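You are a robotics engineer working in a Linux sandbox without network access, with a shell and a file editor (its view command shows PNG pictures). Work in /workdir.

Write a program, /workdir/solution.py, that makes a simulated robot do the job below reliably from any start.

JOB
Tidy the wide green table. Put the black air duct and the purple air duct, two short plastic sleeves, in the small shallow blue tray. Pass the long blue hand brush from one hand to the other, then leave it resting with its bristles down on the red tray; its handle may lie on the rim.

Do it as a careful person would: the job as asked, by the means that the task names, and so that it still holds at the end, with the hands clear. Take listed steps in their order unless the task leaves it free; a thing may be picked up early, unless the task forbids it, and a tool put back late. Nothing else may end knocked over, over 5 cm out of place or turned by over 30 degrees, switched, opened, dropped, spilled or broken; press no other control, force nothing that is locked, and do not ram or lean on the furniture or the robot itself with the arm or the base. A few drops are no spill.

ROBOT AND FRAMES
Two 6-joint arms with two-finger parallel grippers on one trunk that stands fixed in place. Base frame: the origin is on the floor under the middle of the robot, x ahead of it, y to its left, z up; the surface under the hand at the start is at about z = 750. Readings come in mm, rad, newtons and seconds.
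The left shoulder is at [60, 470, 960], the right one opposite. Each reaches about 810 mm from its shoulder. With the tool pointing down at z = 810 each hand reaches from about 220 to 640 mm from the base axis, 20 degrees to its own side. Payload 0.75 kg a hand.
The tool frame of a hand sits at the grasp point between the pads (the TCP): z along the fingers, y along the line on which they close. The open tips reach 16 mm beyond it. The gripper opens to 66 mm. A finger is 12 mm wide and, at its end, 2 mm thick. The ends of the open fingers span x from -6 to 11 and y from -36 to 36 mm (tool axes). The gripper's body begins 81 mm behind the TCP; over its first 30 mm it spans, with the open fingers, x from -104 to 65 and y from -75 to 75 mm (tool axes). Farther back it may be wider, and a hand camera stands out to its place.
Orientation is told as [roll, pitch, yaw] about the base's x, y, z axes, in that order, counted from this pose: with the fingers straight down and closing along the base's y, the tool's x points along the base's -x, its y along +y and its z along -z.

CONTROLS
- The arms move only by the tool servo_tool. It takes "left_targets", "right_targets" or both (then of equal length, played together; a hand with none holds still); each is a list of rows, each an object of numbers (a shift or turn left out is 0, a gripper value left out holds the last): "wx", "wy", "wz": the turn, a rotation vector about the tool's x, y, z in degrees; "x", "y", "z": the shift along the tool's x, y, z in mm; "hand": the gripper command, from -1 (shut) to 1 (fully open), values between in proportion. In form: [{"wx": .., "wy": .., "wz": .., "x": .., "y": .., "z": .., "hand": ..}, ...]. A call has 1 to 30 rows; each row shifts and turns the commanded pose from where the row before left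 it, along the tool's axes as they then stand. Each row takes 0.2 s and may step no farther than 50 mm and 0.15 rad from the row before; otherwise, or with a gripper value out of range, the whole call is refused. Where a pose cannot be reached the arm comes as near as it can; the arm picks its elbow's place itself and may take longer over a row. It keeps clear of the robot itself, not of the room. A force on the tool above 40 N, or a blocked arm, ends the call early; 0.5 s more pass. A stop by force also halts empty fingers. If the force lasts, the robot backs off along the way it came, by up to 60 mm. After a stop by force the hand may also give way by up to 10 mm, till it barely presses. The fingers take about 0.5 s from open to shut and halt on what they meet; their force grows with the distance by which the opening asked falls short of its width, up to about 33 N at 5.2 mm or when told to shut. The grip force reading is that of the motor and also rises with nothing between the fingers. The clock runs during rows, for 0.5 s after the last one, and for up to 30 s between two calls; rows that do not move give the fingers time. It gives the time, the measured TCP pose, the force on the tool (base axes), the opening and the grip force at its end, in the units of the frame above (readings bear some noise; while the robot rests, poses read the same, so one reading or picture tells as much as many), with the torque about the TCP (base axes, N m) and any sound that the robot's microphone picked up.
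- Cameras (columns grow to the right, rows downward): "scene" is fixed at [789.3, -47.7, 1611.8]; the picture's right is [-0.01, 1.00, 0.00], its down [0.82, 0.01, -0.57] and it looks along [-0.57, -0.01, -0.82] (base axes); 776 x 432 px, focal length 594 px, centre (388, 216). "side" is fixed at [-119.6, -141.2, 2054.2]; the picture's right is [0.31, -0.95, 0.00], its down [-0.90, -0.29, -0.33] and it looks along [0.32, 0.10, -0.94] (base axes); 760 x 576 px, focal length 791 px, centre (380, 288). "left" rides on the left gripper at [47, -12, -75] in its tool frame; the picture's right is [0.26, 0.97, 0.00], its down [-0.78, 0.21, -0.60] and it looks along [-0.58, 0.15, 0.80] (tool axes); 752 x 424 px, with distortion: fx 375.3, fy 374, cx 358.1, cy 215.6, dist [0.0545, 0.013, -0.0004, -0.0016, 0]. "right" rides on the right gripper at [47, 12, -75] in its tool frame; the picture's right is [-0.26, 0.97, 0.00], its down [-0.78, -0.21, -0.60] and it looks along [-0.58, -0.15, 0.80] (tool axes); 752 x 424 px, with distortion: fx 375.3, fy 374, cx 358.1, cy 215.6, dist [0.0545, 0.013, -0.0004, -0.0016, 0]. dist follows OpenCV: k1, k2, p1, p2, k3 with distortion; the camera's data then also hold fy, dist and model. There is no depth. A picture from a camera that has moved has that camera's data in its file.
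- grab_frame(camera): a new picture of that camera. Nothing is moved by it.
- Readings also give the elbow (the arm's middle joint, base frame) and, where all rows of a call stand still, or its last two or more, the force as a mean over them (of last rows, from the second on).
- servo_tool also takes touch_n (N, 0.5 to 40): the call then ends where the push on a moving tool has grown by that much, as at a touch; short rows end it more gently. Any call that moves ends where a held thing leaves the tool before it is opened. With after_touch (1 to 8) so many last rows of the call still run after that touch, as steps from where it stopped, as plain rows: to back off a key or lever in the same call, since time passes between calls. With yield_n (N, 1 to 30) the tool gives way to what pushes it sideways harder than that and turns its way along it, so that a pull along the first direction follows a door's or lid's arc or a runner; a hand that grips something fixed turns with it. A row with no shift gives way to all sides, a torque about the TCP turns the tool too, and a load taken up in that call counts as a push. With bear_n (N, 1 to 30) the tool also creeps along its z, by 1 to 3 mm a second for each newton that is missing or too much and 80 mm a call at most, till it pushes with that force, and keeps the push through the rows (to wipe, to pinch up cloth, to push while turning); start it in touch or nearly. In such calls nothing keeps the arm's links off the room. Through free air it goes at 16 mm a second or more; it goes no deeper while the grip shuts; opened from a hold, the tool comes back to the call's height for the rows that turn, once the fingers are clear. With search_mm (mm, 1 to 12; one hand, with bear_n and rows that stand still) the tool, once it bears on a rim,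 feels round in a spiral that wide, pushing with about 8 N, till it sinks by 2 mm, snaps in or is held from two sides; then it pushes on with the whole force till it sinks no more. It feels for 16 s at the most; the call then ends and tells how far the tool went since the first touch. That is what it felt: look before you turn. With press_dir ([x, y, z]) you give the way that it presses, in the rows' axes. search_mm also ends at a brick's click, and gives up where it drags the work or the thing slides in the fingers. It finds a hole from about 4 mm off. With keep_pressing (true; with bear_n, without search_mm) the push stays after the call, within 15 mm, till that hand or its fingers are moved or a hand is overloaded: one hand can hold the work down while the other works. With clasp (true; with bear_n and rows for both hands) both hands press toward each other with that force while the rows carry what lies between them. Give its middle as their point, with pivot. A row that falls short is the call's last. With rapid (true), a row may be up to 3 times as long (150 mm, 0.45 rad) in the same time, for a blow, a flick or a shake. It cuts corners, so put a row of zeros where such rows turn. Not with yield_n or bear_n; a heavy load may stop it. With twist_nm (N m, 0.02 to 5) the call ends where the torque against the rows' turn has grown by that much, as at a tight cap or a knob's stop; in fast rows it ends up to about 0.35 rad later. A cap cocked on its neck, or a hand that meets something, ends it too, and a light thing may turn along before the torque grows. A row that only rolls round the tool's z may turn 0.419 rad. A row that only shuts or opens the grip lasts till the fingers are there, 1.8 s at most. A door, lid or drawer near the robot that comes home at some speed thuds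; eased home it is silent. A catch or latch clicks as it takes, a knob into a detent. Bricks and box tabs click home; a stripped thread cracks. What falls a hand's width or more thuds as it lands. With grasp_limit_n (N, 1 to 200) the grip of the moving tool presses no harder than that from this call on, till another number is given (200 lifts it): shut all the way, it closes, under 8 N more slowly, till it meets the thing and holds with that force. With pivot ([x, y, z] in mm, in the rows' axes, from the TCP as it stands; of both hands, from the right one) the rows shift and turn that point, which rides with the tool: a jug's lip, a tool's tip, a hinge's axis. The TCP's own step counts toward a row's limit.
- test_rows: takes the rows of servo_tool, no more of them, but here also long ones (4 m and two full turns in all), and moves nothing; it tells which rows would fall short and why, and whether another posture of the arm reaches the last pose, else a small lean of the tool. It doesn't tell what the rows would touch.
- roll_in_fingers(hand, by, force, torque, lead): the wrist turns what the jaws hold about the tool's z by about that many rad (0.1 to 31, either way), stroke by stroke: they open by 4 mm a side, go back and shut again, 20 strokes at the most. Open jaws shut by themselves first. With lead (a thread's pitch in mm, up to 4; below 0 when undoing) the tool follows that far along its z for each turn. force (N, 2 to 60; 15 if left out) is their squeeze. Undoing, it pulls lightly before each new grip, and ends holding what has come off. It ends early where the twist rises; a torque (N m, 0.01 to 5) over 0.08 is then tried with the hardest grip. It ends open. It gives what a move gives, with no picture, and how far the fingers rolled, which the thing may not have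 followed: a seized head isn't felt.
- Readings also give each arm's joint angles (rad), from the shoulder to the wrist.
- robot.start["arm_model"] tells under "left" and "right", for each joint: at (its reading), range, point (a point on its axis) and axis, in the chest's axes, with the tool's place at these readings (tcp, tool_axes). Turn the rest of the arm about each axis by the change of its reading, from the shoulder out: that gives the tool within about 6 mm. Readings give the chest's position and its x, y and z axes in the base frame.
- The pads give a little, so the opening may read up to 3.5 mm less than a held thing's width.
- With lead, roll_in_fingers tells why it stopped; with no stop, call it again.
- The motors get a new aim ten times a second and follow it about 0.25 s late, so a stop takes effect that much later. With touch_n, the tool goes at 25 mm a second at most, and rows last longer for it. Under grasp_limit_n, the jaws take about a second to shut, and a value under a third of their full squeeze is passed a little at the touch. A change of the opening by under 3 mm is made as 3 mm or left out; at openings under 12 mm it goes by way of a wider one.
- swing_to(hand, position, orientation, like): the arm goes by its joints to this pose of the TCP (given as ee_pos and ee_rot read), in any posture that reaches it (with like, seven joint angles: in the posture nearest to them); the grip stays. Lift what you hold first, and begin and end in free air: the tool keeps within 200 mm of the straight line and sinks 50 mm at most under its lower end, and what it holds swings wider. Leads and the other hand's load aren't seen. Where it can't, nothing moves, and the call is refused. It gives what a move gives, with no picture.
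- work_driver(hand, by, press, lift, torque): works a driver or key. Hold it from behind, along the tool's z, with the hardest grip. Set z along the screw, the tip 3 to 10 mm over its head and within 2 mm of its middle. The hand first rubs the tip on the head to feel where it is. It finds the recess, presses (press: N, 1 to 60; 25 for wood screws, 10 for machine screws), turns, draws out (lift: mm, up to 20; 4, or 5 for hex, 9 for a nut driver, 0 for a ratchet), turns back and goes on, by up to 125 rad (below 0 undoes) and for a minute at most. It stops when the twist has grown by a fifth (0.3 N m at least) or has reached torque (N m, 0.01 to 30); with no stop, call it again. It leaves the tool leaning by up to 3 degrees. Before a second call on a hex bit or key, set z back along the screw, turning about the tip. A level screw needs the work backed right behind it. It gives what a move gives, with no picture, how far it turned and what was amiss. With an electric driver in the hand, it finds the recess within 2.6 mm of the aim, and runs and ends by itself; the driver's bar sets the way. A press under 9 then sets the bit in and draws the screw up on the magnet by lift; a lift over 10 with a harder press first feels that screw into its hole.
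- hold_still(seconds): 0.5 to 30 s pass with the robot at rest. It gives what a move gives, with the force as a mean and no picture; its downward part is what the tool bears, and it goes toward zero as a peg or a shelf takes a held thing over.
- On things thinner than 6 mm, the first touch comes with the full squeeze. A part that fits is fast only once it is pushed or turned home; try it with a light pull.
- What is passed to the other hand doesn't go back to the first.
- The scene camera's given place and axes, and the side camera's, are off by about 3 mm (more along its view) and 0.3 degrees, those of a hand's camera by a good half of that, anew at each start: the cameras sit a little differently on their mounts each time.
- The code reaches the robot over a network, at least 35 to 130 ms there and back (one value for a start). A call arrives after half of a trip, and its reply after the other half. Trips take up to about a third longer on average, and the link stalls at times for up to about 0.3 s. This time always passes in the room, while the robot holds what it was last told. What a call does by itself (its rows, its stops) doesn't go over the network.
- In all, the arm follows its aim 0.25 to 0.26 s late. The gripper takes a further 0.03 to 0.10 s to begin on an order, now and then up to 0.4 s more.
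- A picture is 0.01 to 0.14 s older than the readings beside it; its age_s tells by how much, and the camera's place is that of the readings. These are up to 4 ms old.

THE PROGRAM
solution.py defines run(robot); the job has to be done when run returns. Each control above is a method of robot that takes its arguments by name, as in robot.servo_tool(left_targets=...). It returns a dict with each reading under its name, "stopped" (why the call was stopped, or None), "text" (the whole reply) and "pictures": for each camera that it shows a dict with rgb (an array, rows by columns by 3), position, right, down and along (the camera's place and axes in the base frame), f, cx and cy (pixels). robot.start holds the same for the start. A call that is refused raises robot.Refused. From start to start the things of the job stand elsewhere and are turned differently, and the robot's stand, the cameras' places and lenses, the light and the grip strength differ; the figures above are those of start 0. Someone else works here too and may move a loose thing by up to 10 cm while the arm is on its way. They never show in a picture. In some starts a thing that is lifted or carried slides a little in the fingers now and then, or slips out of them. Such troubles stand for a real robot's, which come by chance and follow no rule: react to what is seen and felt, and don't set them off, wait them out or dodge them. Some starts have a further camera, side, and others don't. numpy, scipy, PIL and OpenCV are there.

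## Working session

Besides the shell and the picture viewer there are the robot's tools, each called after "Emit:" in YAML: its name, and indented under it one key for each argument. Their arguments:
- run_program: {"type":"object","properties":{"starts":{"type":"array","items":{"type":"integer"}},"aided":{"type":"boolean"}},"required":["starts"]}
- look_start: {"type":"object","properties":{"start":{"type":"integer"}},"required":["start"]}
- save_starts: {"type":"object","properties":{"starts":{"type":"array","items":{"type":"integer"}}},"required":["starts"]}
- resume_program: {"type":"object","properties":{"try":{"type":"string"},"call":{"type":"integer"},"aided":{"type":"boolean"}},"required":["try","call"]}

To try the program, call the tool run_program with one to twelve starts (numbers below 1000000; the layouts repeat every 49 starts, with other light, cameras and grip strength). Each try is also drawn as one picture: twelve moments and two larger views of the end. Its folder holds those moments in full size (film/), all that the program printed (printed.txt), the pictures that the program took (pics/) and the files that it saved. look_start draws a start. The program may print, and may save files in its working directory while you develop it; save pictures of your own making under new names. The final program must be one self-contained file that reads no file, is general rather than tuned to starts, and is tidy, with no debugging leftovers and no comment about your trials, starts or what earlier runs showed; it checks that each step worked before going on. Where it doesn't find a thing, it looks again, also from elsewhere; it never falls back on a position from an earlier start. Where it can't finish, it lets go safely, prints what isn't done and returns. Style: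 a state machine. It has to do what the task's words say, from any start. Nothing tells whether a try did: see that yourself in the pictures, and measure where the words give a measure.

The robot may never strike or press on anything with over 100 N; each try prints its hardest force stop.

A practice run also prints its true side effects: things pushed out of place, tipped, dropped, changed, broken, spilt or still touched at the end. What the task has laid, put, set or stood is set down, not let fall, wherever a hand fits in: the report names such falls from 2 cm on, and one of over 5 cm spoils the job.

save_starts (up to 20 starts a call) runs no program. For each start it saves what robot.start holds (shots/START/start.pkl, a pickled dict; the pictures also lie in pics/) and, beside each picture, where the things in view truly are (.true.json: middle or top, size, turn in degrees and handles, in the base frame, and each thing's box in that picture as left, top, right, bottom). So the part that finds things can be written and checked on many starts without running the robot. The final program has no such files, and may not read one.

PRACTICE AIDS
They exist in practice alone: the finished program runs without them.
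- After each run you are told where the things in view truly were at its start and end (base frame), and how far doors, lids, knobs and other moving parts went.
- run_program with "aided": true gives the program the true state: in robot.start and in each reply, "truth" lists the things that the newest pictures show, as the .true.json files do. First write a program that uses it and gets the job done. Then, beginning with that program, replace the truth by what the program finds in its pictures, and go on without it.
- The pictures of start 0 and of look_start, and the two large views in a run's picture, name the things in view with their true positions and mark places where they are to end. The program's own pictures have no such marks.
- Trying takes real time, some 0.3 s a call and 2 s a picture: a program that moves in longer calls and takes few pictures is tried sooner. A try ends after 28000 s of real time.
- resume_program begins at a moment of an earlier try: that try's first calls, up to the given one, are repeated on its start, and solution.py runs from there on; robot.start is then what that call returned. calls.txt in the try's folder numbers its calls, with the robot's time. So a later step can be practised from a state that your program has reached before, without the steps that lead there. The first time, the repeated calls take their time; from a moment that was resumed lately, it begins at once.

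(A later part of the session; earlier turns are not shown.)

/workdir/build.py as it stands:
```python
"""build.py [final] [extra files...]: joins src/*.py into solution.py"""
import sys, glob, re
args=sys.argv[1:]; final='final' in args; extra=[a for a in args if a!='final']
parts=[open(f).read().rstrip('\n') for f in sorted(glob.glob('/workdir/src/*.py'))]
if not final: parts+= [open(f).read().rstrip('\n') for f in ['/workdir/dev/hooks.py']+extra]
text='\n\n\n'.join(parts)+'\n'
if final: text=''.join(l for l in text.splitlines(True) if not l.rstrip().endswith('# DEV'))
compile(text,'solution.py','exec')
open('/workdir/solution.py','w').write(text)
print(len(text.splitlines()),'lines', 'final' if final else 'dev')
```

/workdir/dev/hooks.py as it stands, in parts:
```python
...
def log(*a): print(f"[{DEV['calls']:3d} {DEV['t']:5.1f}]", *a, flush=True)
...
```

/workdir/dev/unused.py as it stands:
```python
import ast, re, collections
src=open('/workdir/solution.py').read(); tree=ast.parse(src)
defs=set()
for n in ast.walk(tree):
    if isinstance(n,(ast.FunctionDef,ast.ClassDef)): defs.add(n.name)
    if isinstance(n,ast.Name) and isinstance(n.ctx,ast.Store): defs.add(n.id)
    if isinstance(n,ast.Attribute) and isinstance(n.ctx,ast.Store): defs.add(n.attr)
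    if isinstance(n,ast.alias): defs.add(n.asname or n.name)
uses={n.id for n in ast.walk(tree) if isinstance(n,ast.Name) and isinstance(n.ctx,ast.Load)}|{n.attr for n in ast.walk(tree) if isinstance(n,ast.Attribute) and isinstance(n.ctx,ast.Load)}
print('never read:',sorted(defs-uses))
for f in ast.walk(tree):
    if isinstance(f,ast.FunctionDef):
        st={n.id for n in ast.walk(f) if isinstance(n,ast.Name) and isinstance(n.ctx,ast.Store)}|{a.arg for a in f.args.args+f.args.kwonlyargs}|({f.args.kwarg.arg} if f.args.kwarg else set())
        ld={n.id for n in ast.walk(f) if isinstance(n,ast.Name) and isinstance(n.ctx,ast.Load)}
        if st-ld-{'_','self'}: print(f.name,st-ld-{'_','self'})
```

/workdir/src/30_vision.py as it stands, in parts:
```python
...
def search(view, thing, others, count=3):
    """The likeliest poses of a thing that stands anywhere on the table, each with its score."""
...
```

```bash
cd /workdir && cut -c1-210 runs/064_start5657/log.txt | grep -v " lag " | sed -n '/== take_over/,$p'; python3 - <<'E'
import re,glob,numpy as np
for pat in ('runs/04[56]_*','runs/064_*'):
    S={'hand-tray':[], 'hand-table':[], 'scene-tray':[]}; E=[]
    for f in glob.glob(pat+'/log.txt'):
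        stowed=False
        for l in open(f):
            if '== verify black' in l: stowed=True
            m=re.search(r'blake\[(\S+?)\]\S*?(\d+)/(\d+)',l)
            if m and 'pic' in l and int(m[3])>=15:
                hand=' l[' in l or ' r[' in l
                k='hand-tray' if hand and stowed else 'hand-table' if hand else 'scene-tray' if stowed else None
                if k: S[k].append(int(m[2])/int(m[3]))
    print(pat,{k:(len(v),np.percentile(v,[0,5,25,50]).round(2).tolist()) for k,v in S.items()})
E
```

```text
[ 81 120.4] == take_over brush right 55r43N open 54.3 35.6
[ 81 120.4] route left room 37 from [339,403,983] to [342,34,973] 10
[ 83 126.8] pic 34  l[338,32,969]sk[3,-3,-3][-1,0,2] rede[1,1,-0]107/110 brue[0,-2,-4]p0r-1(p1t1)90/91
[ 86 129.9] pic 35  l[337,-19,934]sk[4,-3,-1][-1,1,2] rede[0,1,-0]69/70 brue[0,-0,-1]p0r-1(p2t1)76/76
[ 88 131.6] pic 36  l[338,-28,925]sk[5,-3,0][-1,2,2] rede[-0,1,-0]57/57 brue[1,2,0]p0r-1(p2t1)75/75
[ 90 133.6] pic 37  l[338,-43,905]sk[5,-3,1][-1,2,2] rede[-0,1,-0]19/19 brue[1,5,0]p0r0(p1t1)43/46
[ 95 141.1] route right room 21 from [342,-134,989] to [340,-400,989] 12
[ 99 148.6] pic 38  l[339,-37,907]sk[5,-2,1][-1,2,2] rede[-0,1,-0]20/20 brue[3,6,0]p4r0(p5t5)20/20
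[ 99 148.6] pic 39 scene rede[-0,0,-0]115/148 blue[2,0,-0]90/90 pure[2,1,-0]29/30 blake[2,-0,-0]21/29
[ 99 148.6] pic 40 side rede[-1,0,-0]74/74 blue[3,0,-0]113/113 pure[4,0,-0]28/28 blake[-0,-0,-0]13/25?
[101 148.6] pic 41 held brue[2,3,4]p5r0(p5t5)109/110
[101 148.6] == choose brush left 55r43N open 21.6 57.7
[101 148.6] == lay brush left 55r43N open 21.6 57.7
[101 148.6] route left room 16 from [339,-37,922] to [336,-157,951] 6
[103 153.6] pic 42 scene rede[-1,0,-0]117/162 blue[2,0,-0]90/90 pure[2,1,-0]29/30 blake[3,-1,-0]25/28
[103 153.6] pic 43 side rede[-1,0,-0]156/179 blue[3,-0,-0]59/60 pure[3,0,-0]2/2? blake[1,0,-0]12/14
[105 153.6] SLID brush [-0,-1,-3] [0,17,0]
[105 153.6] pic 44 held brue[3,5,5]p22r0(p21t22)107/107
[106 153.6] pic 45  l[333,-159,945]sk[3,-3,0][-1,2,2] rede[1,1,-0]55/55 brue[0,4,1]p22r1(p21t22)8/18?
[108 159.7] pic 46 scene rede[0,0,-0]121/162 blue[2,0,-0]90/90 pure[2,1,-0]29/30 blake[2,-1,-0]23/29
[108 159.7] pic 47 side rede[-1,0,-0]117/119 blue[3,0,-0]9/9?
[110 159.7] pic 48 held brue[-1,2,-0]p4r1(p4t4)111/111
[111 159.7] pic 49  l[340,-158,936]sk[4,-3,1][-1,2,2] rede[0,1,-0]24/26 brue[-1,2,-0]p10r0(p5t4)3/11?
[117 171.8] == verify brush left 55r43N open 35.9 57.7
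[117 171.8] route left room 24 from [332,-113,885] to [323,-33,885] 3
[121 175.0] pic 50  l[325,-32,840]sk[6,-3,-2][-1,2,2] rede[-1,1,-0]56/59 brue[-0,0,-0]p3r-1(p4t4)11/14?
[121 175.0] == confirm brush left 55r43N open 35.9 57.7
[121 175.0] route left room 31 from [325,-32,840] to [340,400,980] 13
[123 182.7] route right room 40 from [338,-402,979] to [359,-246,1023] 5
[125 184.3] pic 51  r[358,-248,1020]sk[-1,5,-4][1,-1,2] rede[-0,2,-0]78/78 brue[-1,2,6]p7r0(p4t4)130/132
[125 184.3] == choose brush left 55r43N open 35.9 65.8
[125 184.3] == check brush left 55r43N open 35.9 65.8
[125 184.3] route right room 40 from [358,-248,1020] to [340,-400,980] 4
[126 190.0] pic 52 scene rede[-1,1,0]119/157 blue[2,-0,-0]90/90 pure[3,0,-0]29/30 blake[2,1,-0]20/29 brue[-0,2,6]p7r0(p4t4)0/0?
[126 190.0] pic 53 side rede[-1,1,-0]118/126 blue[3,0,-0]11/11? brue[-0,2,6]p7r0(p4t4)0/0?
The job is done.
runs/04[56]_* {'hand-tray': (78, [0.61, 0.69, 0.8, 0.89]), 'hand-table': (159, [0.0, 0.86, 0.92, 0.95]), 'scene-tray': (289, [0.0, 0.23, 0.55, 0.73])}
runs/064_* {'hand-tray': (39, [0.83, 0.84, 0.89, 0.94]), 'hand-table': (76, [0.0, 0.88, 0.93, 0.96]), 'scene-tray': (145, [0.05, 0.21, 0.64, 0.78])}
```

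View /workdir/runs/064_start5657/film.png

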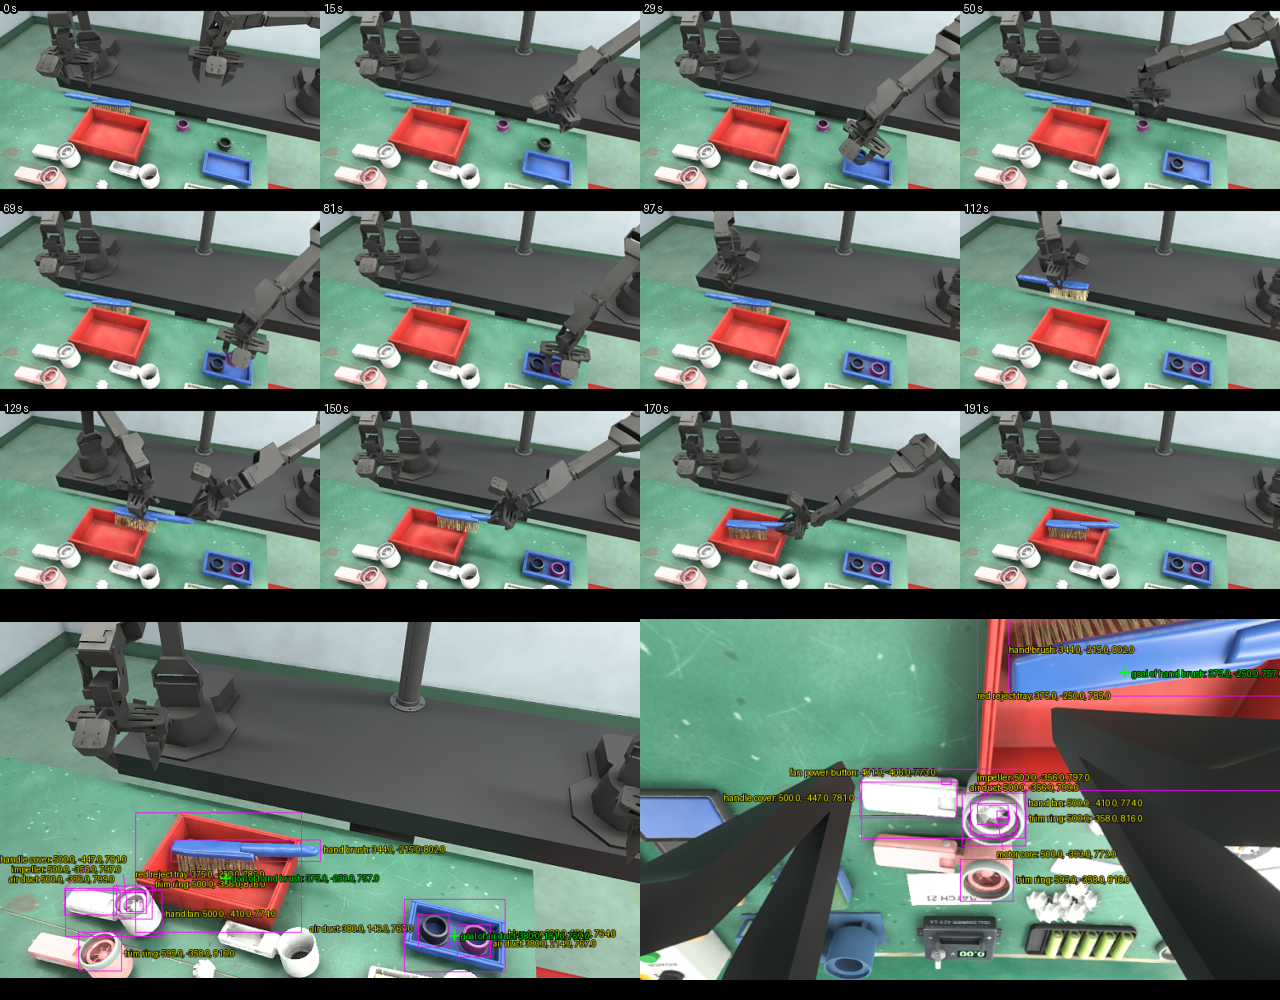

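```bash
cd /workdir && grep -h "STOP" runs/*/log.txt | sed 's/^\[[^]]*\]//' | cut -c1-70 | sed 's/[0-9.]\+/N/g' | sort | uniq -c | sort -rn | head -20; echo; grep -l "== recover" runs/*/log.txt | tr '\n' ' '; echo; grep -c SLID runs/*/log.txt | grep -v ":0" | wc -l; grep -h SLID runs/0[3-6]*/log.txt | cut -c13-70 | head -60
```

```text
     21  STOP servo_tool stopped in row N (left hand): the force on the tool p
      7  STOP dropping brush present [N,-N,N]
      4  STOP servo_tool stopped in row N (right hand): the force on the tool 
      4  STOP dropping purple duct stow [N,N,N]
      4  STOP dropping brush lay [N,-N,N]
      4  STOP dropping black duct stow [N,N,N]
      1  STOP servo_tool stopped in row N (left hand): the held thing left the
      1  STOP dropping brush present [N,N,N]

runs/008_start7/log.txt runs/010_start9/log.txt runs/016_start32/log.txt runs/019_start16/log.txt runs/019_start17/log.txt runs/019_start18/log.txt runs/019_start19/log.txt runs/023_start16/log.txt runs/023_start18/log.txt runs/023_start20/log.txt runs/023_start23/log.txt runs/023_start27/log.txt runs/023_start30/log.txt runs/027_start2833/log.txt runs/051_start4001/log.txt runs/055_start5226/log.txt 
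18
SLID brush [2,-2,0] [0,12,-0]
SLID brush [3,11,-9] [-1,-1,2]
SLID brush [5,-3,14] [1,-6,0]
SLID brush [2,-2,0] [1,16,-0]
SLID brush [-10,4,9] [-1,4,-1]
SLID brush [-2,1,-4] [-0,11,0]
SLID purple duct [4,3,-1] [-1,0,0]
SLID brush [2,-1,-4] [-0,16,-0]
SLID brush [-0,-1,-3] [0,17,0]
```

```bash
cd /workdir && f=$(grep -l "held thing left" runs/*/log.txt); echo $f; grep -B6 -A14 "STOP.*held thing left" $f | cut -c1-230 | grep -v " lag "; cat dev/drop.py; for r in runs/019_* runs/023_*; do echo $r $(tail -1 $r/log.txt | cut -c1-40) $(grep -h "STOP dropping" $r/log.txt | cut -c13-60); done
```

```text
runs/008_start7/log.txt
     blue tray [457.9 196.  764. ] rpy[  0.   -0.  172.4] err[ 1.9 -1.  -0. ] yaw 172.0 tilt 0 0/0/96
     brush [ 304.2 -126.6  789. ] rpy[-0.  -0.  93.3] err[ 3.2  1.4 -0. ] yaw -86.0 tilt 0 0/0/160
     purple duct [479.8   1.3 763.1] rpy[0. 0. 0.] err[ 3.8 -0.7  0.1] yaw 154.0 tilt 0 44/46/46
     black duct [425.  201.2 767.7] rpy[ 0.   0.2 22.3] err[ 2.  -1.8  0.7] yaw 80.0 tilt 0 0/0/50
[ 49  57.4] == stow purple duct left None 20F open 42.6 66.0
[ 49  57.4] route left room 14 from [484.8  -4.1 812.1] to [491.9 188.1 821.5] 9
[ 51  60.5] STOP servo_tool stopped in row 3 (left hand): the held thing left the tool; the commanded pose is now the measured one | time_s: 60.5 / left_ee_pos: [488.9, 43.8, 817.3] / left_ee_rot: [-0.047, -0.367, -0.841] / left_f
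[ 51  60.5] == recover purple duct left None 20F open 0.0 66.0
[ 51  60.5] == give_up purple duct left None 20F open 0.0 66.0
Not done: purple duct, brush
# development only: lets the held thing fall part-way through a carry
def _install_drops():
    follow = Arm.follow
    state_hook = World.debug_state
    def debug_state(self, job, state):
        DEV['state'], DEV['job'] = state.__name__, job
        state_hook(self, job, state)
    World.debug_state = debug_state
    def dropping(self, path, **kw):
        if 'drops' not in DEV:
            key = int(round(abs(self.robot.start['left_ee_pos'][0]) * 10))
            rng = np.random.default_rng(key)
            DEV['drops'] = [(n, s[rng.integers(len(s))], rng.uniform(0.15, 0.95)) for n, s in DROPS]
        for d in DEV['drops']:
            if self.load and self.load.name == d[0] and DEV['state'] == d[1] and len(path) > 4:
                far = np.linalg.norm(self.link.forward(path[-1])[:2, 3] - self.reading[:2, 3])
                if far < 40: continue
                DEV['drops'].remove(d)
                follow(self, path[:max(1, int(len(path) * d[2]))])
                log('STOP dropping', d[0], d[1], I(self.pose[:3, 3]))
                self.set_opening(66.0); self.robot.hold_still(seconds=0.6); self.set_opening(0.0)
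                raise Stopped(self, 'dropped')
        follow(self, path, **kw)
    Arm.follow = dropping
_install_drops()
runs/019_start16 Not done: brush STOP dropping black duct stow [386,175,814] STOP dropping purple duct stow [419,192,819] STOP dropping brush lay [448,-124,892]
runs/019_start17 The job is done. STOP dropping black duct stow [276,78,816] STOP dropping purple duct stow [396,105,816] STOP dropping brush present [331,-141,903]
runs/019_start18 Not done: brush STOP dropping black duct stow [349,115,818] STOP dropping purple duct stow [406,124,817] STOP dropping brush present [345,-58,947]
runs/019_start19 The job is done. STOP dropping black duct stow [381,130,816] STOP dropping purple duct stow [361,215,815] STOP dropping brush lay [376,-58,914]
runs/023_start16 Not done: brush STOP dropping brush present [398,-31,946]
runs/023_start18 Not done: brush STOP dropping brush present [327,-70,944]
runs/023_start20 Not done: brush STOP dropping brush present [348,-20,909] STOP dropping brush lay [368,-117,903]
runs/023_start23 Not done: brush STOP dropping brush present [427,11,944]
runs/023_start27 Not done: brush STOP dropping brush present [332,-147,899] STOP dropping brush lay [389,-26,920]
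runs/023_start30 Not done: brush STOP dropping brush present [344,-60,904]
```

```bash
cd /workdir && export OMP_NUM_THREADS=1 OPENBLAS_NUM_THREADS=1 && python3 build.py final && cp solution.py /tmp/solution_final_v5.py && cp -r src /tmp/src_v5 && python3 -m py_compile solution.py && awk 'length>120' solution.py | wc -l && grep -n -i "debug\|DEV\b\|open(\|pickle\|truth\|start [0-9]\|trial run" solution.py; python3 dev/unused.py; diff /tmp/solution_final_v4.py solution.py; ls -d runs/*start{5684,5686,5690,5692,5696,5700,5703,5706,5708,5714,5722,5730} 2>/dev/null
```

```text
2150 lines final
0
942:    def ease_open(self, by):
1806:        arm.ease_open(2 * side)
never read: ['_']
354c354,355
<     maps["black"] = np.maximum(grey, dark) * plain
---
>     mirrored = ramp(total / light, 0.43, 0.33) * maps["blue"]   # black that stands on blue takes on its hue
>     maps["black"] = np.maximum(grey, dark) * plain + mirrored
600a602,611
> def search_tray(view, duct, tray):
>     """The likeliest pose of a duct that stands in a tray, with its score; only its top shows clearly there."""
>     xs, ys = (np.arange(-half, half, 2.0) for half in np.array(tray.size[:2]) / 2 - DUCT_RADIUS - 5)
>     spots = carry(tray.pose, np.stack(np.meshgrid(xs, ys, [TRAY_FLOOR]), -1).reshape(-1, 3))
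>     top, around = (sample(view.maps[duct.shape.colour], view.project(spots[:, None] + ring(radius, DUCT_HEIGHT)))
>                    for radius in (DUCT_RADIUS - 3, DUCT_RADIUS + 8))
>     scores = (top - around).mean(axis=1)
>     return pose(spots[scores.argmax()]), scores.max()
> 
> 
1052a1064,1069
>     def contents(self, tray):
>         """The things that rest in a tray."""
>         if not tray.size or tray.pose is None:
>             return []
>         return [t for t in self.resting() if not t.size and tray.inset(carry(t.pose, t.middle)) > 0]
> 
1143a1161,1163
>         if not thing.period and self.things["blue tray"].pose is not None:
>             place, score = search_tray(view, thing, self.things["blue tray"])
>             places += [(place, score)] * bool(score > 0.45)
1184,1187c1204,1207
<             for inner in self.resting() if thing.size else ():
<                 if not inner.size and thing.inset(carry(inner.pose, inner.middle)) > 0:
<                     turned = wrap(yaw_of(T) - yaw_of(thing.pose), math.pi)
<                     inner.pose = standing(*T[:2, 3], turned) @ shifted(inner.pose, -thing.pose[:3, 3])
---
>             for inner in self.contents(thing):
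>                 turned = wrap(yaw_of(T) - yaw_of(thing.pose), math.pi)
>                 inner.pose = standing(*T[:2, 3], turned) @ shifted(inner.pose, -thing.pose[:3, 3])
>                 inner.doubt = ROUGH
1248c1268,1269
<             suspects = [t for t, g in guesses.items() if g.doubtful() or jumped and g.in_view]
---
>             stowed = self.contents(self.things["blue tray"])   # these show poorly, and go where the tray goes
>             suspects = [t for t, g in guesses.items() if (g.doubtful() or jumped and g.in_view) and t not in stowed]
```

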